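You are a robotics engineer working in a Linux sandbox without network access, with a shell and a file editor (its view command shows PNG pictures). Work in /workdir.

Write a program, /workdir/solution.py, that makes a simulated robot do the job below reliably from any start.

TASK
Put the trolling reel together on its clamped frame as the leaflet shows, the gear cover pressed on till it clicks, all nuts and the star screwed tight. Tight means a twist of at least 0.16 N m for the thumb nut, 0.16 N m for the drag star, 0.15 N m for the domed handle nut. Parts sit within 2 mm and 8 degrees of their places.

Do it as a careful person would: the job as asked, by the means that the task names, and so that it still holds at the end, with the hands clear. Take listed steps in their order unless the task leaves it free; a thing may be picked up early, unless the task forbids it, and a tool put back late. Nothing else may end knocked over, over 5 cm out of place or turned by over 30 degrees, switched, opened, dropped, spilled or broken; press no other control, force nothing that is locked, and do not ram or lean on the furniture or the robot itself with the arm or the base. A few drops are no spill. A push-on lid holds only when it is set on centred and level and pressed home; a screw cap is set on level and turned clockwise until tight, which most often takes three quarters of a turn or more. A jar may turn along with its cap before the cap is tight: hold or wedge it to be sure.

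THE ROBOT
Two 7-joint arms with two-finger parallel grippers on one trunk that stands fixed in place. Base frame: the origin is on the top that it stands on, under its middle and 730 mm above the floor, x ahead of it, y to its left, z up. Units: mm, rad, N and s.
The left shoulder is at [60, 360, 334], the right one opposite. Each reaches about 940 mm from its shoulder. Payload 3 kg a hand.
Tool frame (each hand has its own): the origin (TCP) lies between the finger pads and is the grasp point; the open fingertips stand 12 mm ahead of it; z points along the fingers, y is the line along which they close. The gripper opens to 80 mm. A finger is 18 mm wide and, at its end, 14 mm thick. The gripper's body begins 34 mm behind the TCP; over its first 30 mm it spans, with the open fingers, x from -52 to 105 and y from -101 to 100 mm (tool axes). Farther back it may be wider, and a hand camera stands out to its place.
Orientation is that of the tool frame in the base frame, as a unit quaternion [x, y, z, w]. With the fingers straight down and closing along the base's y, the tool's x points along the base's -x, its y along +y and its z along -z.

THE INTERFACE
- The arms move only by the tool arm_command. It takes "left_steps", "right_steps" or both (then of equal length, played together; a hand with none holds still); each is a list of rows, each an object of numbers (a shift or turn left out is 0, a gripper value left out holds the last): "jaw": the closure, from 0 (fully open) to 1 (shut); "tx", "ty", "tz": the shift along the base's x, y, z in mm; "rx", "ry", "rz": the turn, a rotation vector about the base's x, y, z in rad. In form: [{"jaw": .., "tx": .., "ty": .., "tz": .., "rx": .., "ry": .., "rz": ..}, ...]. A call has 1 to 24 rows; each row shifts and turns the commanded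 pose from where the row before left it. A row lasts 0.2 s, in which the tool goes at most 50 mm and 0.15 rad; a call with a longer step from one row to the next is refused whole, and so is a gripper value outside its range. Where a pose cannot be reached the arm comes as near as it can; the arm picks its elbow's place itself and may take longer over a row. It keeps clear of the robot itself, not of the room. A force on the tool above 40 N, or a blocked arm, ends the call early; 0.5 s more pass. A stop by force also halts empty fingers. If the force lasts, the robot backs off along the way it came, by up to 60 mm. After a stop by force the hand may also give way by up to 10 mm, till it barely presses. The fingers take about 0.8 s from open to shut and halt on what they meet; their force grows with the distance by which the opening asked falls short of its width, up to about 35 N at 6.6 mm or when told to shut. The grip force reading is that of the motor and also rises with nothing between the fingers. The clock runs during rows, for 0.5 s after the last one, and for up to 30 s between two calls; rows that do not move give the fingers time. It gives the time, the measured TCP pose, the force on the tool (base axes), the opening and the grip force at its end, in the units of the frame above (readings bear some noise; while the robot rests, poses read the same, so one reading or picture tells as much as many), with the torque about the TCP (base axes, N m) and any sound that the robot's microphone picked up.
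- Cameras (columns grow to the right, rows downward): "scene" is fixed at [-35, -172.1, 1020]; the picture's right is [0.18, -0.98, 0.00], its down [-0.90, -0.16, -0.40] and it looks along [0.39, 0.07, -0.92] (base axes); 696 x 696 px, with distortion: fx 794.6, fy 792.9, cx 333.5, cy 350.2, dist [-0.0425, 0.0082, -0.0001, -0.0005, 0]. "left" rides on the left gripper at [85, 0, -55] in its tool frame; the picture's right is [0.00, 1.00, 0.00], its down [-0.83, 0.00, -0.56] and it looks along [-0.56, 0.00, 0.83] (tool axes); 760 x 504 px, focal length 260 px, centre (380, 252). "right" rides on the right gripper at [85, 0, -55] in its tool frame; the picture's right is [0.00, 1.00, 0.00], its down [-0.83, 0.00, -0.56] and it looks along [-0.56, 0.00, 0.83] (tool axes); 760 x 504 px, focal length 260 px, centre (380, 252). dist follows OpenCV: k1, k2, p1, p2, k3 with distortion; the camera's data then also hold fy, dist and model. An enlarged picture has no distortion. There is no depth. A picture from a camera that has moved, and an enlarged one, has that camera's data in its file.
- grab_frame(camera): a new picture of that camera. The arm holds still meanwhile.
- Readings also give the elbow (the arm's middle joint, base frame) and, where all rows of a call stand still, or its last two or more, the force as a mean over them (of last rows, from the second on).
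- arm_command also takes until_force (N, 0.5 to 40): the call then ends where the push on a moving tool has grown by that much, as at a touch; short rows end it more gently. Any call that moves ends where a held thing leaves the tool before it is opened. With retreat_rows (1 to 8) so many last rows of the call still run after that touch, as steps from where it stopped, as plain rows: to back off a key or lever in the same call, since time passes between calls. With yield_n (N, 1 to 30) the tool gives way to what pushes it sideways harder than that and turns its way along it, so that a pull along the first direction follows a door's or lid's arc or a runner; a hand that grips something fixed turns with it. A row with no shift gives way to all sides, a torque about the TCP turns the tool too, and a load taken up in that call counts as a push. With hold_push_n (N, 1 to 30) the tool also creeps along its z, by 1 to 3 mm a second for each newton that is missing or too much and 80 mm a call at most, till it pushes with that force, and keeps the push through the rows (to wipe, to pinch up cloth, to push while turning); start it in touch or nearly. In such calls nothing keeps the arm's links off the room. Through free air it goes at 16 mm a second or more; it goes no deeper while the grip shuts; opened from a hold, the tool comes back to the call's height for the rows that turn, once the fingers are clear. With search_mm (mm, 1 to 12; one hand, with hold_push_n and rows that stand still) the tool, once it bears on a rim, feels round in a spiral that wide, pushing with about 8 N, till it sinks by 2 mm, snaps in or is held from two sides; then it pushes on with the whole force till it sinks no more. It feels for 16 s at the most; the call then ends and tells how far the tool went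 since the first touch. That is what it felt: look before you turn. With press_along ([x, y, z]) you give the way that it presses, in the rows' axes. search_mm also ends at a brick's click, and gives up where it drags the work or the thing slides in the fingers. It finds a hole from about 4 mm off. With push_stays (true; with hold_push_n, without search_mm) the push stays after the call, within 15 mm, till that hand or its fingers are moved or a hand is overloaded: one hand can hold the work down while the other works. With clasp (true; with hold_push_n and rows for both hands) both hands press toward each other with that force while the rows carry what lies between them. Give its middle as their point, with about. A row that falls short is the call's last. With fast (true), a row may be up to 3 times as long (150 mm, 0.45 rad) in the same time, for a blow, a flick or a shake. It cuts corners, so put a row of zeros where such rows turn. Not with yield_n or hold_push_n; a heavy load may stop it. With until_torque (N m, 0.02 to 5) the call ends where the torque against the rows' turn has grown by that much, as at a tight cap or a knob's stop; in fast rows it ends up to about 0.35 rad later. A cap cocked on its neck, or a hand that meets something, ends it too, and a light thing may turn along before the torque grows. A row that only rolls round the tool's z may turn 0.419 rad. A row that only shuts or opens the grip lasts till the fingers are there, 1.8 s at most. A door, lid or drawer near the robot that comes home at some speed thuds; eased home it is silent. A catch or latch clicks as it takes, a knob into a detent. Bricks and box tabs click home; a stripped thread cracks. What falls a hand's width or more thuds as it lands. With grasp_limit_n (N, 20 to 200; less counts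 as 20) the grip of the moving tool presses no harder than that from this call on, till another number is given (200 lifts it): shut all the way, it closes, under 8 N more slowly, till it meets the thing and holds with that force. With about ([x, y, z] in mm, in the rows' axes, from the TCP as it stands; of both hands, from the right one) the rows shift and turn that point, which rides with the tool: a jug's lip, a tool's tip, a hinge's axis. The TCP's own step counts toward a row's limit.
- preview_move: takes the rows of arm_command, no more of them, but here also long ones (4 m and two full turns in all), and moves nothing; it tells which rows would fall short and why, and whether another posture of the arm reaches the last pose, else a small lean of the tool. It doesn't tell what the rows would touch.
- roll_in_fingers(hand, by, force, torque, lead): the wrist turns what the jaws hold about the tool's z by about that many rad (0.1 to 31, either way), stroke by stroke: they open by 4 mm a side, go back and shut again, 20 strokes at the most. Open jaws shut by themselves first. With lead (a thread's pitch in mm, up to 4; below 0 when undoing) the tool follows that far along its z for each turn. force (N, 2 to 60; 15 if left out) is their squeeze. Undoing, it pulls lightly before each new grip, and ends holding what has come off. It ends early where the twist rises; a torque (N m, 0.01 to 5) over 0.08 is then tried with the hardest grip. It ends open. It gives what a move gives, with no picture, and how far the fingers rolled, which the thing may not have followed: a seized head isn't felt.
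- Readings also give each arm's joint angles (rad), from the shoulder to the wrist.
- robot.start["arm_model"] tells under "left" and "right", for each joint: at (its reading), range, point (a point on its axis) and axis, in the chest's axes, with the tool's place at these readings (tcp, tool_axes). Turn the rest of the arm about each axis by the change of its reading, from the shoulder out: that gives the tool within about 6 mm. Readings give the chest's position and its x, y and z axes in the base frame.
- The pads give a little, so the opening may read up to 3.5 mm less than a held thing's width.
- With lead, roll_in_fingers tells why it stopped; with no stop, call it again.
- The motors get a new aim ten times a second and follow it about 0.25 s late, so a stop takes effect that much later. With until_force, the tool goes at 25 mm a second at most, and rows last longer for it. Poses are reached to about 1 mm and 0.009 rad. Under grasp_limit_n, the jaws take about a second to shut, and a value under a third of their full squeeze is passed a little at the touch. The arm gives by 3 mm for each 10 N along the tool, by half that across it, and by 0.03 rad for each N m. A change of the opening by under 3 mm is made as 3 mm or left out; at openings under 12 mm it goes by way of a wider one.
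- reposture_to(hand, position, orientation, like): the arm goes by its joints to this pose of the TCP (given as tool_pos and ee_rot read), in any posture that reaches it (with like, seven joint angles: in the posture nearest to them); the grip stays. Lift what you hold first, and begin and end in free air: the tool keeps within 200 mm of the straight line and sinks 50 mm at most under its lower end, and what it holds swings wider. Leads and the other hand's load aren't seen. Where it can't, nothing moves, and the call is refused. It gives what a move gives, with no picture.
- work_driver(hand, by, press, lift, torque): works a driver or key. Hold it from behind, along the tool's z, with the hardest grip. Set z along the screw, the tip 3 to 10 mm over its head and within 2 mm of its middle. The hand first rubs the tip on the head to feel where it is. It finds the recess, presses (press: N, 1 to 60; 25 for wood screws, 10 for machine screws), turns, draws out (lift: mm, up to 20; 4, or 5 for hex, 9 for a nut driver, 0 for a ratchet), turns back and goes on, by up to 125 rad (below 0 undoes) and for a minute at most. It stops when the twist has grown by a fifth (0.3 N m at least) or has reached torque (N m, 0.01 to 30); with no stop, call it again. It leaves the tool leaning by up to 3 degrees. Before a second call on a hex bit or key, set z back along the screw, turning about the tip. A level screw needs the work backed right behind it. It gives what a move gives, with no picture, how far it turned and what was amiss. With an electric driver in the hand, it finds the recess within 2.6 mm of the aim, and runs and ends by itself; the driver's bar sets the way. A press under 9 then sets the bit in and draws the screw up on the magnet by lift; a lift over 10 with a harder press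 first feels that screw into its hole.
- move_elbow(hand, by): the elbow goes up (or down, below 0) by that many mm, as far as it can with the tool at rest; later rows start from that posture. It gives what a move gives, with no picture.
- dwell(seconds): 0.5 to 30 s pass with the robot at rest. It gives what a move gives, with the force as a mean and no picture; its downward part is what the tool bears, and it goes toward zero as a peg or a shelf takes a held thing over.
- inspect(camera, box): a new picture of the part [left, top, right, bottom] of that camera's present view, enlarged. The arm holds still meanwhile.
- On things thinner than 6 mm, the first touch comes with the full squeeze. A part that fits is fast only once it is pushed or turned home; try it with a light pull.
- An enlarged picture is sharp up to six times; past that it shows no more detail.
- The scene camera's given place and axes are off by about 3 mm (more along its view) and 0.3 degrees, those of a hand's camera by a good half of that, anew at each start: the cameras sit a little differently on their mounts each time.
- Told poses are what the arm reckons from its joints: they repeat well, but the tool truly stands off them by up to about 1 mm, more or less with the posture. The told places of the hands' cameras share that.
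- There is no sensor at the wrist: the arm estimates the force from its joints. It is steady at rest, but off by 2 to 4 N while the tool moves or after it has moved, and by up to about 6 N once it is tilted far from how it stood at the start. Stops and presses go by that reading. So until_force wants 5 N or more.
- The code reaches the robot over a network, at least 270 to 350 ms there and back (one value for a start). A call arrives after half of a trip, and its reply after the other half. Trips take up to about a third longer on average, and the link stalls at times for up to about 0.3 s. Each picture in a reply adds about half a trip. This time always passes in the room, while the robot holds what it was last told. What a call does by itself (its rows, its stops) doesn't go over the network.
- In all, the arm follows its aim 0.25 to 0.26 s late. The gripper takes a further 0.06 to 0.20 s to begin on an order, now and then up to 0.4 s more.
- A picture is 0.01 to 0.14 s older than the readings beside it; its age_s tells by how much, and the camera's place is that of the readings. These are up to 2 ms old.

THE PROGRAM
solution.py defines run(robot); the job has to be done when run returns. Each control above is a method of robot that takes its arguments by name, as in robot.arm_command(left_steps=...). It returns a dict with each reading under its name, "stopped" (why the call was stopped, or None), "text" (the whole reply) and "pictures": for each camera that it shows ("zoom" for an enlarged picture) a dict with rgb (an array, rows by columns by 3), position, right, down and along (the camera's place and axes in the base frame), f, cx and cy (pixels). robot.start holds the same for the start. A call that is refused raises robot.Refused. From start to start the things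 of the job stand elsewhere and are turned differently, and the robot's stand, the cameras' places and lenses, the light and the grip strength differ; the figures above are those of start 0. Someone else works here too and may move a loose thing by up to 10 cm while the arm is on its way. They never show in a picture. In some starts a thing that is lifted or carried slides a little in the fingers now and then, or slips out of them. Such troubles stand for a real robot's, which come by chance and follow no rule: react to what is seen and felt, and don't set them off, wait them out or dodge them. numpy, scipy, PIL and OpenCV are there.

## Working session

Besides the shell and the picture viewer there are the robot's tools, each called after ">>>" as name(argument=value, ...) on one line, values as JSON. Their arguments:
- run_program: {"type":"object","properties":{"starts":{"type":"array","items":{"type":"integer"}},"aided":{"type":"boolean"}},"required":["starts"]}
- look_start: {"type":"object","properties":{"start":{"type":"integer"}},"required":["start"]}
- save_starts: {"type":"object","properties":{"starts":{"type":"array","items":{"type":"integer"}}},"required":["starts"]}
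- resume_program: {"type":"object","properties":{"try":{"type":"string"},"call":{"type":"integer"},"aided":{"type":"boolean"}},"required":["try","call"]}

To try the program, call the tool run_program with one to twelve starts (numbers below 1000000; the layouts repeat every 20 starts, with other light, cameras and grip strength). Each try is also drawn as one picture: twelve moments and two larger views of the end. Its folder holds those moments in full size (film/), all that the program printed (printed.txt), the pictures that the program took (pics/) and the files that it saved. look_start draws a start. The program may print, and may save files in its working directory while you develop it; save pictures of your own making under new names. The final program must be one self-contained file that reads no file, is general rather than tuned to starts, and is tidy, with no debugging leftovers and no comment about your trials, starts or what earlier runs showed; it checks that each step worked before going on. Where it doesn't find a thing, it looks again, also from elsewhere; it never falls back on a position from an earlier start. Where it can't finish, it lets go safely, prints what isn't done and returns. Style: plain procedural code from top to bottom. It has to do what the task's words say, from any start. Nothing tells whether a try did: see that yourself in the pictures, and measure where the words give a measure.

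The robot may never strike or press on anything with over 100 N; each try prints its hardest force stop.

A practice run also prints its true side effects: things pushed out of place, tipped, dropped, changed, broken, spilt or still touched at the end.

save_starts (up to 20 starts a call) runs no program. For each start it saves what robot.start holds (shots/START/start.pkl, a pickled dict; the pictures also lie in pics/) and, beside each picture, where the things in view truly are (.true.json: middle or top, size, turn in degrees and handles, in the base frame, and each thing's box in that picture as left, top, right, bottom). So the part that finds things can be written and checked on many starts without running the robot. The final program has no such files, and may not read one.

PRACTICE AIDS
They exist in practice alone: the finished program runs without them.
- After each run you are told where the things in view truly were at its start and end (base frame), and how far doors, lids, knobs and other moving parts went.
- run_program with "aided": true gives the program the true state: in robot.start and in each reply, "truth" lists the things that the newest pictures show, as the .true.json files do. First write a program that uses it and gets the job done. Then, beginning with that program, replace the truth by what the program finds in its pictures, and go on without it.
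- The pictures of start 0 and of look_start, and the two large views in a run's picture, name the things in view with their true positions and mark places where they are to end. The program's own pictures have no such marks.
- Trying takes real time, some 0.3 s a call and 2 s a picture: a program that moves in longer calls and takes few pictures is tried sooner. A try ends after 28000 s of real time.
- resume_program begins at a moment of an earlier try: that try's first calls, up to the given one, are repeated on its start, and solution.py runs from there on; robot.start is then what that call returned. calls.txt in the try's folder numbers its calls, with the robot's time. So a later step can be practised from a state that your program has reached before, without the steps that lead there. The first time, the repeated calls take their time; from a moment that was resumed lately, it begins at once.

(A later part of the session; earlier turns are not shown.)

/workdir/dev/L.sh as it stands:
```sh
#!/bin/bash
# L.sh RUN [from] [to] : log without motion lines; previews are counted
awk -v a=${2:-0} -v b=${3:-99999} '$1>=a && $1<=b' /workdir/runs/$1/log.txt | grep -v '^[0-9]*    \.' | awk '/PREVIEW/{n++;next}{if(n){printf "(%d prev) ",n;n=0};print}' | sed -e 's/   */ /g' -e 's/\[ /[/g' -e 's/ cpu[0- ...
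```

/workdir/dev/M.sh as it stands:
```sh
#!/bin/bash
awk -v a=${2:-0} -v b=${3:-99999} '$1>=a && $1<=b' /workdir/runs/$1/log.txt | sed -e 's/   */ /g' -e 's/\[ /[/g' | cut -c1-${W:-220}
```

```bash
cd /workdir && W=170 dev/L.sh 035_start131 | head -150
```

```text
44 find_frame [342. -25.3 -0. ] y-0.0 t0.0[0.38, 0.27, 0.25, 0.22, 0.15, 0.55, 0.26, 0.28, 0.24, 0.24]
69 calibrate left [340.4 -25.7 0. ] y-0.0 t0.0 mount[-0.1 -1.3 1.6] s0.90
106 calibrate right [341.2 -25.6 -0. ] y-0.1 t0.0 mount[0.8 0.7 -5.4] s0.83
143 survey head(440,-213)0.60 spool(436,-358)0.61 black(352,100)0.74 star(331,-261)0.58 sleeve(222,-8)0.66 cover(109,-27)0.49 handle(154,-108)0.45 pillar(417,100)0.50 thu
143 TRUTH reel foot[484.0, 237.0, 11.0]y11.0t90;
143 == STEP 0 foot call 85
143 plan_for foot right yaw0 pitch-90 open48 cost13.6 spot[178.6 147.5 5.8]
180 examine foot [480.1 263.4 6.3] y-79.0 t89.1 up-0.0 [0.62] o1 reel foot[484.0, 237.0, 11.0]y11.0t90;
180 plan_for foot right yaw0 pitch-90 open48 cost14.6 spot[144.3 127.7 5.8]
201 take foot hover0.79 all0.73 d[-0.1 -0.1 0.2] w33.4/34.0
207 has_slid foot False d[0.2 -1.1 -0.2] r[-0.2 0.6 0.5] tight0.76 loose0.75 d[0.2 -1.1 -0.3] r[-0.1 0.7 0.6] o2
218 set_aside foot [144.9 128.4 6. ] y75.2 t90.0
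218 plan_for foot right yaw180 pitch90 open48 cost12.0 spot[158.8 181.8 5.8]
232 examine foot* [158.6 182.6 6.8] y-104.9 t89.5 up-0.0 [0.69] o3 reel foot[150.0, 156.0, 11.0]y-15.0t90;
232 plan_for foot right yaw180 pitch90 open48 cost12.1 spot[151.6 192.7 5.8]
256 take foot hover0.70 all0.73 d[0. 0.1 -0.3] w33.4/34.0
258 has_slid foot False d[-0. -0.6 0. ] r[-0.2 0.2 -0.5] tight0.77 loose0.77 d[-0.1 -0.4 0. ] r[-0.3 0.2 -0.6] o4
268 set_aside foot [151.7 193.2 5.8] y-90.2 t90.0
268 plan_for foot left yaw0 pitch-38 open48 cost27.1 spot[146.4 -167.9 0. ]
296 examine foot* [151.3 137.2 5.4] y89.6 t89.9 up0.0 [0.66] o5 reel foot[150.0, 165.0, 11.0]y0.0t90;
296 plan_for foot left yaw0 pitch-38 open48 cost26.0 spot[146.4 -167.9 0. ]
326 take foot hover0.91 all0.83 d[-0. -0.1 -0.1] w33.6/34.0
334 has_slid foot False d[0.8 -0.1 -0. ] r[-0. -0.2 -0.5] tight0.89 loose0.90 d[0.8 -0. -0.1] r[-0.4 -0.3 -0.9] o6
343 set_aside foot [146.1 -168. 0.2] y-150.1 t0.0
343 plan_for foot left yaw270 pitch0 open26 cost3.1 spotNone
355 examine foot [145.2 -168.7 0.3] y-150.0 t0.2 up1.0 [0.81] o7 reel foot[149.0, -165.0, 28.0]y-60.0t180;
355 plan_for foot left yaw270 pitch0 open26 cost3.1 spotNone
374 take foot hover0.86 all0.81 d[-0.2 -0.1 -0.3] w10.9/11.6
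382 has_slid foot False d[-0.2 0. -0.4] r[0.4 0.4 0.3] tight0.91 loose0.91 d[-0.3 0.1 -0.3] r[0.4 0.4 0.2] o8
406 seen_on_reel foot off[0.8 0. 0.1] [291. -25.5 30.1] y-0.1 t0.3 s0.83 next0.49 o9 reel foot[284.0, -25.0, 58.0]y90.0t180;
406 do_step DONE foot real1081
406 == STEP 1 pillar call 200
406 plan_for pillar left yaw15 pitch0 open26 cost2.8 spotNone
422 examine pillar [416.4 99.5 8. ] y-0.4 t0.2 up1.0 [0.72] o10
422 plan_for pillar left yaw345 pitch0 open26 cost2.8 spotNone
437 take pillar hover0.93 all0.90 d[0.1 0. -0.5] w11.5/12.0
441 SETBACK do_step do_step/bring/<genexpr>/fetch/put_on/travel/travel : the hand was stopped: stopped in row 4 (left hand): the held thing left the tool; the commanded p
446 recover lost[('pillar', array([361.4, 35.1, 165.9]))]
461 hunt pillar at[361.4 35.1 165.9] True [292.2 -48.3 92. ]up1.0 0.66 [416.2 164.3 36.4]up1.0 0.45 TRUTH reel pillar[415.0, 61.0, 6.0]y-91.0t90; reel pillar[415.0, 165.0
461 plan_for pillar left yaw255 pitch0 open26 cost4.7 spotNone
477 best pillar [290.9 -13.5 73.1] y-90.7 t24.3 [0.45] o11
477 SETBACK do_step do_step/bring/<genexpr>/fetch/examine : the pillar is not where it was seen
486 recover lost[]
531 survey head(440,-213)0.61 handle(154,-108)0.61 spool(436,-358)0.55 star(331,-261)0.56 cover(109,-27)0.52 black(352,99)0.56 steel(290,152)0.56 pillar(417,164)0.48 thum
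531 TRUTH reel pillar[415.0, 61.0, 6.0]y-91.0t90; reel foot[284.0, -25.0, 58.0]y90.0t180;
531 plan_for pillar right yaw330 pitch0 open26 cost3.2 spotNone
553 examine pillar* [416.4 164.4 8. ] y0.8 t0.1 up1.0 [0.79] o12
553 plan_for pillar right yaw330 pitch0 open26 cost2.8 spotNone
572 take pillar hover0.79 all0.78 d[0.2 -0.1 -0.5] w10.7/12.0
576 has_slid pillar False d[-0. -0.3 -0.2] r[-0.4 -0.8 0. ] tight0.86 loose0.86 d[0. -0.3 -0.4] r[-0.6 -1. 0.6] o13
601 seen_on_reel pillar off[-0.3 -0.3 -0.1] [349.8 24.3 29.9] y15.6 t0.2 s0.86 next0.51 o14 reel pillar[349.0, 25.0, 58.0]y-84.0t0;
601 do_step DONE pillar real1498
601 == STEP 2 pillar call 303
601 plan_for pillar NONE
626 examine pillar* [443.9 60.1 5.8] y178.8 t89.1 up0.0 [0.76] o15 reel pillar[415.0, 61.0, 6.0]y-91.0t90;
626 plan_for pillar left yaw0 pitch-90 open26 cost19.9 spot[283.9 -178.3 14. ]
647 best pillar [443.8 60. 5.6] y179.1 t88.8 0.96 o16
647 SETBACK do_step do_step/bring/<genexpr>/fetch/take/take : the pillar did not come with the hand
651 recover lost[]
651 plan_for pillar right yaw0 pitch-90 open26 cost21.5 spot[168.8 137.7 6. ]
680 examine pillar* [444.3 61.5 6.3] y177.2 t89.3 up-0.0 [0.69] o17 reel pillar[415.0, 63.0, 6.0]y-92.0t90;
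680 plan_for pillar right yaw45 pitch-75 open26 cost24.3 spot[134.5 157.5 6. ]
708 best pillar [444.1 61.1 6.5] y177.3 t89.6 0.91 o18
708 SETBACK do_step do_step/bring/<genexpr>/fetch/take/take : the pillar did not come with the hand
711 recover lost[]
711 plan_for pillar left yaw45 pitch-75 open26 cost27.7 spot[291.1 -165.8 14. ]
738 examine pillar* [443.9 63.5 5.6] y-174.7 t85.4 up0.1 [0.6] o19 reel pillar[415.0, 64.0, 6.0]y-90.0t90;
738 plan_for pillar right yaw240 pitch90 open26 cost23.1 spot[161.6 192.7 6. ]
771 examine pillar* [444.2 63.4 7.2] y-180.0 t89.5 up-0.0 [0.67] o20 reel pillar[415.0, 64.0, 6.0]y-90.0t90;
771 plan_for pillar right yaw180 pitch90 open26 cost21.4 spot[175.6 189. 6. ]
805 take pillar hover0.93 all0.87 d[-0.2 -0.1 -1.2] w10.0/12.0
812 has_slid pillar True d[-6.8 -1. 2. ] r[0.7 6.3 -1.9] tight0.18 loose0.29 d[-6.8 -1. 2. ] r[0.7 6.3 -1.9] o21
821 set_aside pillar [175.1 188.5 1. ] y-119.8 t90.0
821 plan_for pillar left yaw0 pitch-52 open26 cost16.8 spotNone
849 best pillar [151. 189.5 4.5] y-17.2 t52.3 [0.22] o22
849 SETBACK do_step do_step/bring/<genexpr>/fetch/examine : the pillar is not where it was seen
856 recover lost[]
899 survey spool(435,-358)0.55 cover(110,-27)0.59 head(439,-214)0.52 star(331,-261)0.57 handle(153,-107)0.49 black(352,99)0.62 steel(290,152)0.58 pillar(416,62)0.49 thumb
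899 TRUTH reel pillar[416.0, 63.0, 6.0]y-90.0t90; reel foot[284.0, -25.0, 58.0]y90.0t180;
921 hunt pillar at[341.2 -25.6 -0. ] True [416.5 61.8 6.5]up0.0 0.49 TRUTH reel pillar[416.0, 63.0, 6.0]y-90.0t90; reel pillar[349.0, 25.0, 58.0]y-84.0t0;
921 plan_for pillar right yaw180 pitch90 open26 cost17.7 spot[133.6 164.7 6. ]
936 examine pillar* [389.1 61.5 6.9] y2.7 t88.2 up-0.0 [0.54] o23 reel pillar[416.0, 63.0, 6.0]y-90.0t90;
936 plan_for pillar right yaw240 pitch90 open26 cost19.9 spot[168.7 111.7 6. ]
963 best pillar [390. 62.1 6.8] y0.5 t89.2 0.85 o24
963 SETBACK do_step do_step/bring/<genexpr>/fetch/take/take : the pillar did not come with the hand
966 recover lost[]
966 plan_for pillar left yaw240 pitch90 open26 cost21.1 spot[253.5 -302.5 14. ]
994 examine pillar* [389.5 62.7 5.9] y0.7 t89.9 up0.0 [0.61] o25 reel pillar[416.0, 63.0, 6.0]y-89.0t90;
994 plan_for pillar left yaw180 pitch90 open26 cost22.7 spot[287.8 -282.7 14. ]
1027 best pillar [390.1 62.3 5.7] y0.8 t89.2 0.97 o26
1027 SETBACK do_step do_step/bring/<genexpr>/fetch/take/take : the pillar did not come with the hand
1031 recover lost[]
1031 plan_for pillar right yaw0 pitch-90 open26 cost25.2 spot[147.6 140.5 6. ]
1064 best pillar [390.2 64.7 5. ] y-5.2 t88.8 [0.42] o27
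1064 SETBACK do_step do_step/bring/<genexpr>/fetch/examine : the pillar is not where it was seen
1071 recover lost[]
1103 survey head(439,-214)0.59 spool(436,-356)0.62 black(352,99)0.64 thumb(493,110)0.65 star(331,-261)0.55 steel(290,152)0.57 thumb(68,110)0.59 cover(109,-27)0.47 domed(2
1103 TRUTH reel pillar[417.0, 61.0, 6.0]y-90.0t90; reel foot[284.0, -25.0, 58.0]y90.0t180;
1103 plan_for pillar NONE
1150 best pillar [331.5 63.4 6.5] y0.0 t89.9 [0.43] o28
1150 SETBACK do_step do_step/bring/<genexpr>/fetch/examine : the pillar is not where it was seen
1158 recover lost[]
1201 survey head(439,-213)0.59 spool(436,-358)0.55 star(331,-261)0.58 handle(153,-108)0.48 black(352,99)0.60 steel(290,152)0.61 cover(110,-27)0.48 thumb(263,228)0.58 slee
1201 TRUTH reel pillar[417.0, 61.0, 6.0]y-90.0t90; reel foot[284.0, -25.0, 58.0]y90.0t180;
1225 hunt pillar at[341.2 -25.6 -0. ] True [340.2 31.3 60.4]up0.9 0.33 TRUTH reel pillar[417.0, 61.0, 6.0]y-90.0t90; reel pillar[349.0, 25.0, 58.0]y-84.0t0;
1225 plan_for pillar right yaw180 pitch20 open26 cost14.7 spotNone
1239 best pillar [327.9 25.3 39.6] y3.5 t23.4 [0.31] o29
1239 SETBACK do_step do_step/bring/<genexpr>/fetch/examine : the pillar is not where it was seen
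1248 recover lost[]
1289 survey head(440,-213)0.63 spool(436,-357)0.55 star(331,-261)0.58 handle(154,-108)0.50 cover(109,-28)0.55 steel(289,152)0.58 thumb(493,111)0.61 thumb(264,227)0.59 bla
1289 TRUTH reel pillar[417.0, 61.0, 6.0]y-90.0t90; reel foot[284.0, -25.0, 58.0]y90.0t180;
1289 plan_for pillar right yaw0 pitch-90 open26 cost21.7 spot[188.6 171.9 6. ]
1313 best pillar [389.4 62.1 8.4] y-0.1 t89.8 [0.49] o30
1313 SETBACK do_step do_step/bring/<genexpr>/fetch/examine : the pillar is not where it was seen
1320 recover lost[]
1354 survey head(439,-214)0.59 cover(109,-27)0.65 spool(436,-358)0.58 star(331,-261)0.55 black(352,99)0.57 handle(153,-108)0.45 thumb(493,110)0.60 steel(289,152)0.55 thum
1354 TRUTH reel pillar[417.0, 61.0, 6.0]y-90.0t90; reel foot[284.0, -25.0, 58.0]y90.0t180;
1376 hunt pillar at[341.2 -25.6 -0. ] True [300.1 -40.2 125.5]up0.6 0.35 TRUTH reel pillar[417.0, 61.0, 6.0]y-90.0t90; reel pillar[349.0, 25.0, 58.0]y-84.0t0;
1376 plan_for pillar right yaw180 pitch52 open26 cost6.5 spotNone
1389 best pillar [291.6 -19.1 106.6] y-82.3 t28.1 [0.35] o31
1389 SETBACK do_step do_step/bring/<genexpr>/fetch/examine : the pillar is not where it was seen
1397 recover lost[]
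1428 survey head(439,-213)0.52 spool(436,-358)0.52 star(331,-261)0.57 steel(290,152)0.64 black(352,100)0.60 handle(153,-107)0.47 thumb(264,227)0.55 cover(109,-27)0.43 thu
1428 TRUTH reel pillar[417.0, 61.0, 6.0]y-90.0t90; reel foot[284.0, -25.0, 58.0]y90.0t180;
1428 plan_for pillar right yaw345 pitch-20 open26 cost6.4 spotNone
1451 best pillar [474.2 145.8 24.5] y-39.8 t5.8 [0.23] o32
1451 SETBACK do_step do_step/bring/<genexpr>/fetch/examine : the pillar is not where it was seen
1460 recover lost[]
1510 survey head(440,-213)0.60 spool(436,-357)0.57 star(331,-261)0.57 handle(153,-108)0.48 black(352,99)0.58 steel(290,153)0.59 thumb(264,227)0.58 cover(109,-27)0.44 thum
1510 TRUTH reel pillar[417.0, 61.0, 6.0]y-90.0t90; reel foot[284.0, -25.0, 58.0]y90.0t180;
1533 hunt pillar at[341.2 -25.6 -0. ] True [335.2 11.2 133.8]up1.0 0.43 TRUTH reel pillar[417.0, 61.0, 6.0]y-90.0t90; reel pillar[349.0, 25.0, 58.0]y-84.0t0;
1533 plan_for pillar right yaw210 pitch0 open26 cost4.1 spotNone
1547 best pillar [350.2 24.5 85. ] y-3.9 t6.3 [0.26] o33
1547 SETBACK do_step do_step/bring/<genexpr>/fetch/examine : the pillar is not where it was seen
1554 recover lost[]
1585 survey head(440,-213)0.60 spool(436,-358)0.56 star(331,-261)0.57 handle(153,-108)0.48 cover(109,-27)0.51 black(352,99)0.59 steel(290,152)0.59 thumb(264,228)0.62 slee
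1585 TRUTH reel pillar[417.0, 61.0, 6.0]y-90.0t90; reel foot[284.0, -25.0, 58.0]y90.0t180;
1585 plan_for pillar NONE
1612 best pillar [315.9 -111.9 37.1] y-1.6 t88.1 [0.33] o34
1612 SETBACK do_step do_step/bring/<genexpr>/fetch/examine : the pillar is not where it was seen
1620 recover lost[]
1658 survey spool(436,-357)0.64 head(440,-214)0.54 cover(109,-27)0.59 handle(154,-107)0.51 star(331,-261)0.54 black(352,99)0.57 steel(290,152)0.57 thumb(493,110)0.57 thum
1658 TRUTH reel pillar[417.0, 61.0, 6.0]y-90.0t90; reel foot[284.0, -25.0, 58.0]y90.0t180;
1686 hunt pillar at[341.2 -25.6 -0. ] True [324.8 23.7 96. ]up0.0 0.30 TRUTH reel pillar[417.0, 61.0, 6.0]y-90.0t90; reel pillar[349.0, 25.0, 58.0]y-84.0t0;
1686 plan_for pillar right yaw0 pitch-52 open26 cost13.3 spotNone
1698 best pillar [342. 69.2 95.3] y-90.0 t89.9 [0.25] o35
1698 SETBACK do_step do_step/bring/<genexpr>/fetch/examine : the pillar is not where it was seen
1706 recover lost[]
1742 survey head(439,-214)0.54 spool(436,-358)0.55 cover(109,-28)0.59 thumb(493,110)0.67 star(331,-261)0.56 handle(153,-108)0.48 steel(289,152)0.56 thumb(68,111)0.56 blac
1742 TRUTH reel pillar[417.0, 61.0, 6.0]y-90.0t90; reel foot[284.0, -25.0, 58.0]y90.0t180;
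```

View /workdir/runs/035_start131/film.png

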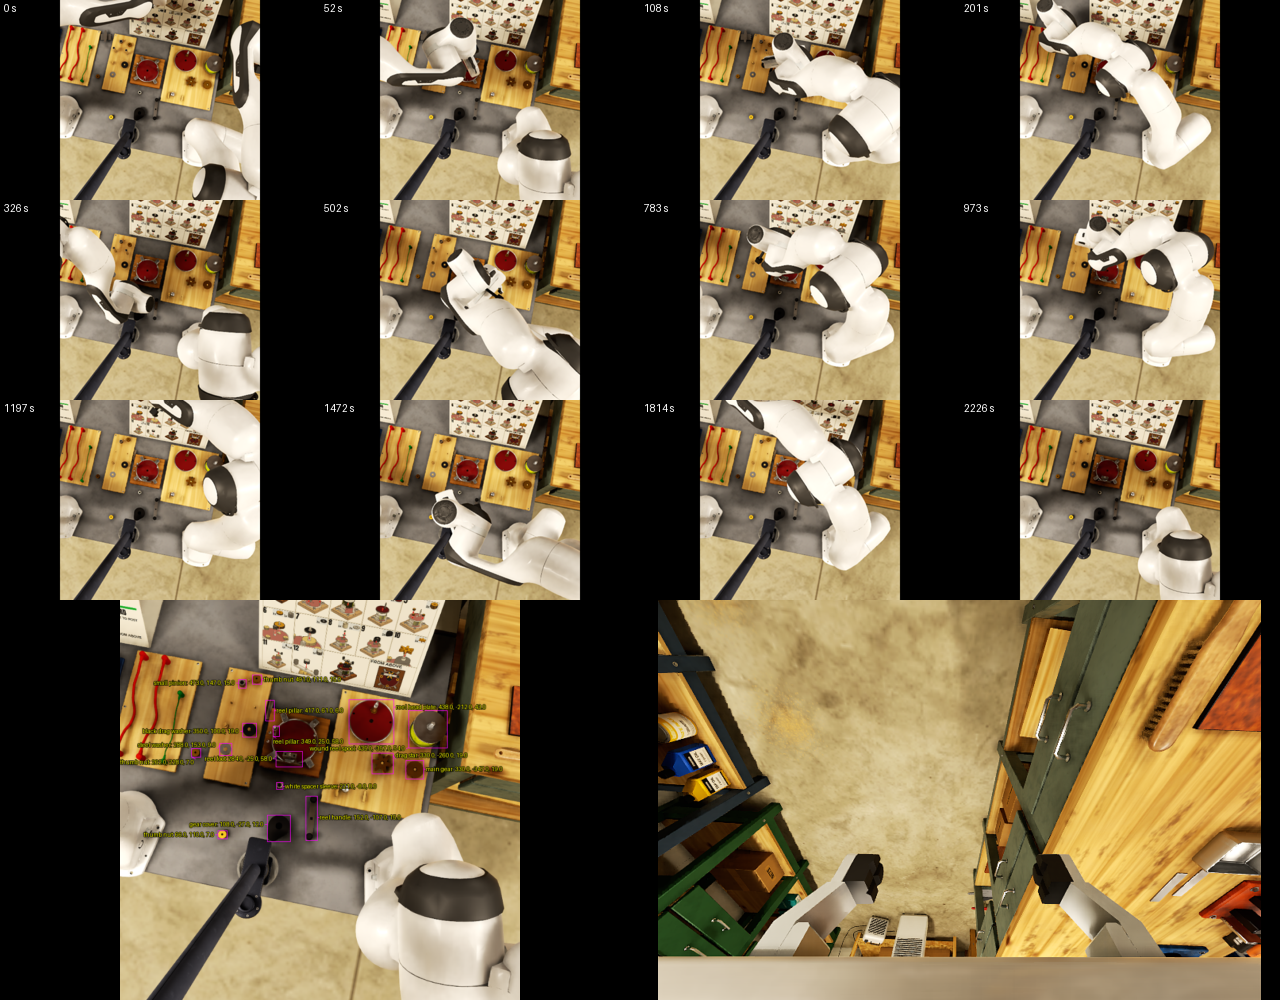

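```bash
cd /workdir; W=200 dev/M.sh 035_start131 626 652
```

```text
626 . l arm [419.5 59.5 68.6] y-30.3 t0.3 F [-1.5 -2.4 -0.2] Tz0.14 w 80.0 q3 0.32 q7 0.39 
626 examine pillar* [443.9 60.1 5.8] y178.8 t89.1 up0.0 [0.76] o15 reel pillar[415.0, 61.0, 6.0]y-91.0t90; cpu3.0
626 plan_for pillar left yaw0 pitch-90 open26 cost19.9 spot[283.9 -178.3 14. ] cpu6.2
637 . l arm [419.2 59.9 69.3] y-30.1 t0.2 F [-1.3 -3.2 -0.3] Tz0.14 w 25.5 q3 0.33 q7 0.39 
639 . l arm [434.1 58.7 70.3] y-1.1 t4.8 F [-1.7 -2.5 -0.1] Tz-0.04 w 25.5 q3 0.20 q7 0.87 
640 . l arm [433.5 60.2 42.5] y-1.1 t4.8 F [-2.2 -2.1 0.2] Tz0.07 w 25.5 q3 0.16 q7 0.92 
642 . l arm [433.7 59.4 43.8] y-1.1 t4.8 F [-1.4 -0.8 0.7] Tz0.04 w 25.5 q3 0.16 q7 0.92 
645 . l arm until_for=7 [435. 58.9 19.7] y-1.5 t4.9 F [-2.1 0.8 6.1] Tz0.10 w 25.8 q3 0.13 q7 0.94 
646 . l arm [436.9 58.1 23.9] y-1.4 t5.0 F [-1.4 -2.3 0.6] Tz0.04 w 0.0 q3 0.13 q7 0.94 stopped in row 1 (left hand): the force on the tool passed its limit at 40 N (the readings are from after the st
647 . l arm [437. 58.1 24.2] y-1.4 t5.0 F [-1.6 -2.3 0.5] Tz0.03 w 25.9 q3 0.13 q7 0.94 
647 best pillar [443.8 60. 5.6] y179.1 t88.8 0.96 o16
647 SETBACK do_step do_step/bring/<genexpr>/fetch/take/take : the pillar did not come with the hand
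651 . l arm [437. 58.5 49. ] y-1.4 t4.9 F [-1.2 -1.4 -0.5] Tz-0.12 w 25.9 q3 0.16 q7 0.91 
651 recover lost[] cpu0.0
651 plan_for pillar right yaw0 pitch-90 open26 cost21.5 spot[168.8 137.7 6. ] cpu5.4
```

```bash
cd /workdir && cat dev/src/g_job.py
```

```text
# ---------------------------------------------------------------------------------------------------- handling

def holds(width):
    return abs(reading("grip_width") + 1.1 - width) < 3 + width / 12


def check_hold():
    if not holds(job.held.width):
        raise Setback(f"the {job.held.part.kind} is not in the hand as it should be")


def unlist(part):
    job.parts, job.reel = [[other for other in parts if other is not part] for parts in (job.parts, job.reel)]


def take(part, way, views):
    """Grips the part, after a last look from right above it, and lifts it clear."""
    travel(way.over, way.opening)
    last = picture(middle_of(part), SHAPES[part.kind].radius + 10)
    if refined(part.kind, part.pose, [last], [1.5, 1.5, 0.5, 0.01, 0.01, 0.03], (3, 1.5, 0.7))[1] < 0.3:
        raise Setback(f"the {part.kind} has moved")
    change = refined(part.kind, part.pose, [*views, last], [2, 2, 1, 0.003, 0.003, 0.03], (2, 1, 0.6))[0] @ inverse(part.pose)
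    goal = change @ way.end @ way.grip
    settle(change @ way.over)
    for _ in range(2):
        if tool()[2, 3] > goal[2, 3] + 3:
            play(rows_between(tool(), shift(z=4) @ goal, 5) + rows_down(6 if way.rise else 4, 1), until_force=7)
    if tool()[2, 3] > goal[2, 3] + 3:
        raise Setback(f"the fingers met something on their way down to the {part.kind}")
    play([jaw_row(0)])
    off_x, _, off_z = (inverse(goal) @ tool())[:3, 3]
    if not holds(way.width) or play(rows_between(goal, change @ way.over, 8), until_force=20)["stopped"] and holds(way.width):
        play([jaw_row(way.opening)])
        raise Setback(f"the {part.kind} did not come with the hand")
    job.held = SimpleNamespace(part=part, grip=way.grip @ shift(x=off_x, z=off_z), width=way.width)
    unlist(part)
    update_maps()
    check_hold()


def has_slid():
    """Looks at the part in the hand, corrects the grip and tells whether that has changed by much."""
    kind, hand, held = job.held.part.kind, tool(), inverse(job.held.grip)
    views = [picture(placed(hand @ held, SHAPES[kind].middle), SHAPES[kind].radius + 6)]
    snug = [refined(kind, hand @ shift(z / 4, y, z) @ held @ turn(z=yaw), views, [0.5, 0.7, 0.8, 0.015, 0.015, 0.015], (1.5, 0.8, 0.5), axes=hand[:3, :3])
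            for y, z, yaw in grid((0, -1, 1), (0, -1.3, 1.3), (0, -0.05, 0.05) if kind == "cover" else [0])]
    slid = [refined(kind, hand @ shift(x, y, z) @ turn(y=pitch) @ held, views, [3, 1, 3, 0.08, 0.15, 0.08], (4, 2, 1, 0.5), axes=hand[:3, :3])
            for x, y, z, pitch in grid((-5, 0, 5), (-1, 1), (0, 5), (-0.5, -0.25, 0, 0.25, 0.5))]
    found = max(snug + [(pose, 0.8 * score) for pose, score in slid], key=lambda pair: pair[1])[0]
    job.held.grip = inverse(found) @ hand
    move, spin = difference(hand @ held, found)
    return norm(move) > 3 or norm(spin) > 0.1


def let_go():
    """Opens the fingers a little and draws them up and away. Gives the part, in the pose that it was left in."""
    part, opening = job.held.part, max(job.held.width, reading("grip_width")) + 7
    part.pose, job.held = tool() @ inverse(job.held.grip), None
    play([jaw_row(opening)])
    play(rows_down(-22, 8))
    return part


def set_aside(spot, unsure=False):
    """Sets the held part down on a free spot."""
    travel(shift(z=35) @ spot @ job.held.grip)
    has_slid()
    settle(shift(z=15) @ spot @ job.held.grip)
    play(rows_down(20, 1.5), until_force=6)
    part = let_go()
    part.pose = at_rest(part.kind, part.pose)
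    part.dropped = bool(unsure or part.pose[2, 2] < 0.7)
    job.dropped |= {part.kind} if part.dropped else set()
    job.parts.append(part)
    update_maps()


def let_down(goal):
    """Feels the held part down till the tool is at the goal, and tells whether it got there."""
    for _ in range(2):
        play(rows_down(tool()[2, 3] - goal[2, 3] + 1.5, 2), until_force=7)
        check_hold()
        if tool()[2, 3] > goal[2, 3] + 2.2:
            play(rows_down(0, 1) * 3, hold_push_n=10, search_mm=3, press_along=[0, 0, -1])
        move, spin = difference(goal, tool())
        if norm(move[:2]) > 6 or norm(spin[:2]) > 0.09:
            break
        if move[2] < 2.2:
            return True
    return False


def add_to_reel(part, step, seat):
    unlist(part)
    step.part, part.pose = part, seat
    job.reel.append(part)
    update_maps()


def put_on(step):
    """Carries the held part to its seat, lets it down on to it and lets go."""
    job.clicked = False
    for _ in range(5):
        ways = reel_puts(step, job.held.grip, job.held.width)
        if not ways:
            break
        seat = ways[0].seat
        travel(shift(z=step.depth + 10) @ seat @ job.held.grip)
        check_hold()
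        if has_slid():
            continue
        settle(shift(z=step.depth + 3) @ seat @ job.held.grip)
        if let_down(shift(z=ways[0].short) @ seat @ job.held.grip):
            return add_to_reel(let_go(), step, seat)
        checked(play(rows_down(tool()[2, 3] - (seat @ job.held.grip)[2, 3] - step.depth - 10, 8)))
    raise Setback(f"the {step.kind} does not go on")


def fetch(part, aside=False):
    """Takes the part with the hand that suits it best, to the reel or else to a free spot. Tells whether there was a way."""
    step = min([step for step in job.steps if step.kind == part.kind], key=lambda step: bool(step.part))
    way = plan_for(part, step, aside)
    for _ in range(3):
        use(way.hand if way else nearest_hand(middle_of(part)))
        views = examine(part)
        way = plan_for(part, step, aside)
        if not way:
            break
        if way.hand == job.hand:
            take(part, way, views)
            if way.spot is None:
                put_on(step)
            else:
                set_aside(way.spot)
            return True
    return False


def make_room(part):
    """Moves away the nearest neighbour of a part that the hand cannot get at."""
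    job.hard_places.append(middle_of(part))
    neighbours = sorted(job.parts, key=lambda other: norm(middle_of(other) - middle_of(part)))[1:]
    if not any(fetch(other, True) for other in neighbours if norm(middle_of(other) - middle_of(part)) < 170):
        job.stale = True
        raise Setback(f"the hand cannot get at the {part.kind}")


def lose(part):
    """Notes that a part has to be looked for anew, round the place where it was last."""
    unlist(part)
    job.lost.append((part.kind, middle_of(part)))
    job.dropped.add(part.kind)


def recover():
    """Gets the hand free after a setback. What it still holds is set down, on a free spot if one can be got to."""
    call("dwell", seconds=1)
    update_maps()
    for spot in free_spots(job.held.part.kind, tool()[:3, 3])[:8] if job.held else ():
        if job.held and reading("grip_width") > 3:
            kind, grip = job.held.part.kind, job.held.grip
            tips = [tipping(np.arctan2(grip[2, 0], -grip[2, 2]) / DEG, rest) for rest in (0, 90, 180)]
            ways = [way for tip in tips if tip is not None for way in aside_puts(kind, spot, grip, job.held.width, tip)]
            if ways:
                attempt(set_aside, ways[0].seat, True)
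    if job.held:
        if reading("grip_width") > 3:
            play(rows_down(tool()[2, 3], 4), until_force=6)
        lose(let_go())
    else:
        play([jaw_row(reading("grip_width") + 8)] * int(reading("grip_force") > 8) + rows_down(-25, 8))


def attempt(action, *given):
    """Tries an action once and tells whether it worked. The pose that the hand was after is shunned if it did not."""
    try:
        action(*given)
        return True
    except Setback as reason:
        print(f"Setback: {reason}.")
        job.failures.append((job.hand, job.aim))
        return False


def persist(action, *given, tries=20):
    """Tries an action again and again, and tells whether it worked in the end."""
    for _ in range(tries):
        if attempt(action, *given):
            return True
        attempt(recover)
    return False


# ---------------------------------------------------------------------------------------------------- fastening

def askew(pose, step):
    """How far the step's part is turned from its seat, where that matters."""
    return 0 if step.kind in ROUND else abs(wrapped(yaw_of(pose) - yaw_of(step.seat), np.pi))


def give_up_seat(step, reason):
    lose(step.part)
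    step.part = None
    raise Setback(f"the {step.kind} {reason}")


def check_seat(step):
    """Makes sure by sight that the step's part is on its seat. Of a threaded part, it notes how far down and round it is."""
    way_down, views = step.thread[1] if step.thread else 0, []
    for _ in range(2):
        views = two_looks(middle_of(step.part), SHAPES[step.kind].radius + 10, 40 * DEG, views)
        pose, score = seen_on_reel(step, views, np.arange(-way_down, step.depth, 1.5 if step.thread else 3))
        if score > 0.5 and -way_down - 2.3 < pose[2, 3] - step.seat[2, 3] < 2.3 and askew(pose, step) < 6 * DEG:
            step.part.pose = pose if step.thread else step.part.pose
            return
    give_up_seat(step, "is not on its seat")


def click_home(step):
    """Presses the cover down with the fingertips on both sides of the sleeve, harder each time, till it clicks."""
    poses = np.array([step.seat @ shift(z=66) @ downward(yaw * DEG) for yaw in YAWS])
    for force, pace in ((22, 1), (32, 1), (40, 1), (40, 3)):
        if not job.clicked:
            use(nearest_hand(step.seat[:3, 3]))
            settle(shift(z=-24) @ poses[travel_to_best(poses, np.zeros(len(poses)), 25)])
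            play(rows_down(27, pace), until_force=force)
            checked(play(rows_down(-30, 8)))
    if not job.clicked:
        give_up_seat(step, "does not click")


def screw(step, stroke, opening):
    """Turns the step's part clockwise, stroke by stroke, and tells whether it was felt to be tight.

    The last strokes are short rolls that feel the twist, which a pitched hand cannot make. On a tight nut the pads
    slip, but not on the star, so that is rolled from a turn earlier.
    """
    part, (lead, way_down) = step.part, step.thread
    home = step.seat[2, 3] - way_down
    left = 2 * np.pi * np.clip(part.pose[2, 3] - home, 0, way_down) / lead
    travel(shift(z=20) @ screw_grip(step, part.pose[2, 3], stroke.yaw, stroke.pitch), opening)
    if passable_share([screw_grip(step, home, stroke.yaw - share, stroke.pitch) for share in np.linspace(0, stroke.sweep, 12)]) < 1:
        raise Setback(f"the arm cannot get round the {step.kind}")
    checked(play(rows_down(20, 4), until_force=10))
    tight = False
    while not tight and left > -5 * np.pi:
        plain = stroke.sweep if stroke.pitch else (left + (-2 if step.kind == "star" else 0.8) * np.pi) // SIXTH * SIXTH
        sweep = min(stroke.sweep, max(plain, SIXTH))
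        shares = np.linspace(0, sweep, 1 + int(np.ceil(sweep / (0.145 if stroke.pitch else 0.4))))
        heights = home + (left - shares).clip(0) * lead / 2 / np.pi
        poses = [screw_grip(step, height, stroke.yaw - share, stroke.pitch) for height, share in zip(heights, shares)]
        rows = [rows_between(*pair, twist=1)[0] for pair in zip(poses, poses[1:])]
        if plain > 0:
            stop = play(rows_between(tool(), poses[0]) + [jaw_row(0)] + rows, until_torque=0.5)["stopped"]
            if not opening - 22 < reading("grip_width") < opening - 4 or "force" in (stop or ""):
                raise Setback(f"the fingers do not get round with the {step.kind}")
            tight = bool(stop) and step.kind == "star"
        else:
            checked(play(rows_between(tool(), poses[0])))
            reply = call("roll_in_fingers", hand=job.hand, by=sweep, force=60, torque=TWIST, lead=lead)
            tight = "rose to the torque" in reply["text"]
        done = np.argmin([row_count(tool(), other) for other in poses])
        left -= max(shares[done], sweep / 2)
        part.pose[2, 3] = heights[done]
        back = [{key: -value for key, value in row.items()} for row in rows[:done]][::-1]
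        checked(play([jaw_row(opening)] + ([] if tight else back)))
    checked(play(rows_down(-20, 8)))
    return tight


def tighten(step):
    """Screws the step's part down till it is tight and seen to be home. One that was home and is turned on is tight too."""
    opening, nearly_home = 62 if step.kind == "star" else 29, step.seat[2, 3] - step.thread[1] + 1.6
    for _ in range(4):
        update_maps(without=step.part)
        ways = by_hands(strokes, step, opening)
        update_maps()
        if not ways:
            break
        use(ways[0].hand)
        was_home = step.part.pose[2, 3] < nearly_home
        tight = screw(step, ways[0], opening) or was_home
        check_seat(step)
        if tight and step.part.pose[2, 3] < nearly_home:
            return update_maps()
    raise Setback(f"the {step.kind} does not get tight")


# ---------------------------------------------------------------------------------------------------- the job

def get_ready():
    """Finds the frame, learns from it how both cameras sit, and lists the parts."""
    set_frame(find_frame())
    job.unseen = 105
    update_maps()
    first = nearest_hand(job.frame[:3, 3])
    use(HANDS[1 - HANDS.index(first)])
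    other = calibrate()[0]
    use(first)
    pose, views = calibrate()
    job.biases[other_hand()] += (pose - other)[:3, 3]
    set_frame(pose)
    job.reel = [SimpleNamespace(kind="frame", pose=pose)]
    survey(views)


def catch_up():
    """Looks for lost parts, and over the whole workplace if the list is still not right; every other time on the reel too."""
    while job.lost:
        job.stale = not hunt(*job.lost.pop()) or job.stale
    if job.stale:
        survey()
        for kind in job.dropped:
            if job.surveys % 2 and any(step.kind == kind and not step.part for step in job.steps):
                hunt(kind, job.frame[:3, 3])


def on_seat(part, step):
    here, there = body(part), placed(step.seat, SHAPES[step.kind].skin)
    return np.abs([here.min(0) - there.min(0), here.max(0) - there.max(0)]).max() < 3 and askew(part.pose, step) < 4 * DEG


def bring(step):
    """Gets a part for the step on to its seat, by way of free spots if need be."""
    for _ in range(6):
        catch_up()
        parts = sorted([part for part in job.parts if part.kind == step.kind], key=lambda part: -part.score * (1 + part.dropped))
        seated = [part for part in parts if on_seat(part, step)]  # a part that slipped out over its seat may have slid on
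        if not parts:
            job.stale = True
            job.dropped.add(step.kind)
            raise Setback(f"the {step.kind} was not found")
        if seated:
            add_to_reel(seated[0], step, step.seat.copy())
        elif not any(fetch(part) for part in parts):
            make_room(parts[0])
        if step.part:
            return
    raise Setback(f"the {step.kind} does not come to lie well")


def clear_the_way():
    """Moves away the parts that the growing reel would shut in."""
    catch_up()
    for part in list(job.parts):
        if norm(middle_of(part) - job.frame[:3, 3]) < 220 and shut_in(part) and not fetch(part, True):
            make_room(part)
            fetch(part, True)


def do_step(step):
    """Does what is left of one step of the leaflet."""
    if not step.part:
        bring(step)
    check_seat(step)
    if step.kind == "cover":
        click_home(step)
    if step.thread:
        tighten(step)


def run(robot):
    vars(job).update(robot=robot, readings=robot.start, arms=robot.start["arm_model"], chest=np.array(robot.start["chest position"]),
                     mounts={hand: np.eye(4) for hand in HANDS}, biases={hand: np.zeros(3) for hand in HANDS},
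                     hand=HANDS[0], held=None, aim=np.eye(4), frame=np.eye(4), parts=[], reel=[], clicked=False,
                     failures=[], barred=[], mistakes=[], hard_places=[], lost=[], dropped=set(), surveys=0, stale=False)
    ready = persist(get_ready)
    job.steps = leaflet_steps()
    left = list(job.steps)
    while ready and left:
        if left[0].kind in ("foot", "head plate"):
            persist(clear_the_way, tries=4)
        if not persist(do_step, left[0]):
            break
        left.pop(0)
    persist(park, tries=4)
    print("Not done: " + ", ".join(step.kind for step in left) if left else "The reel is put together.")
```

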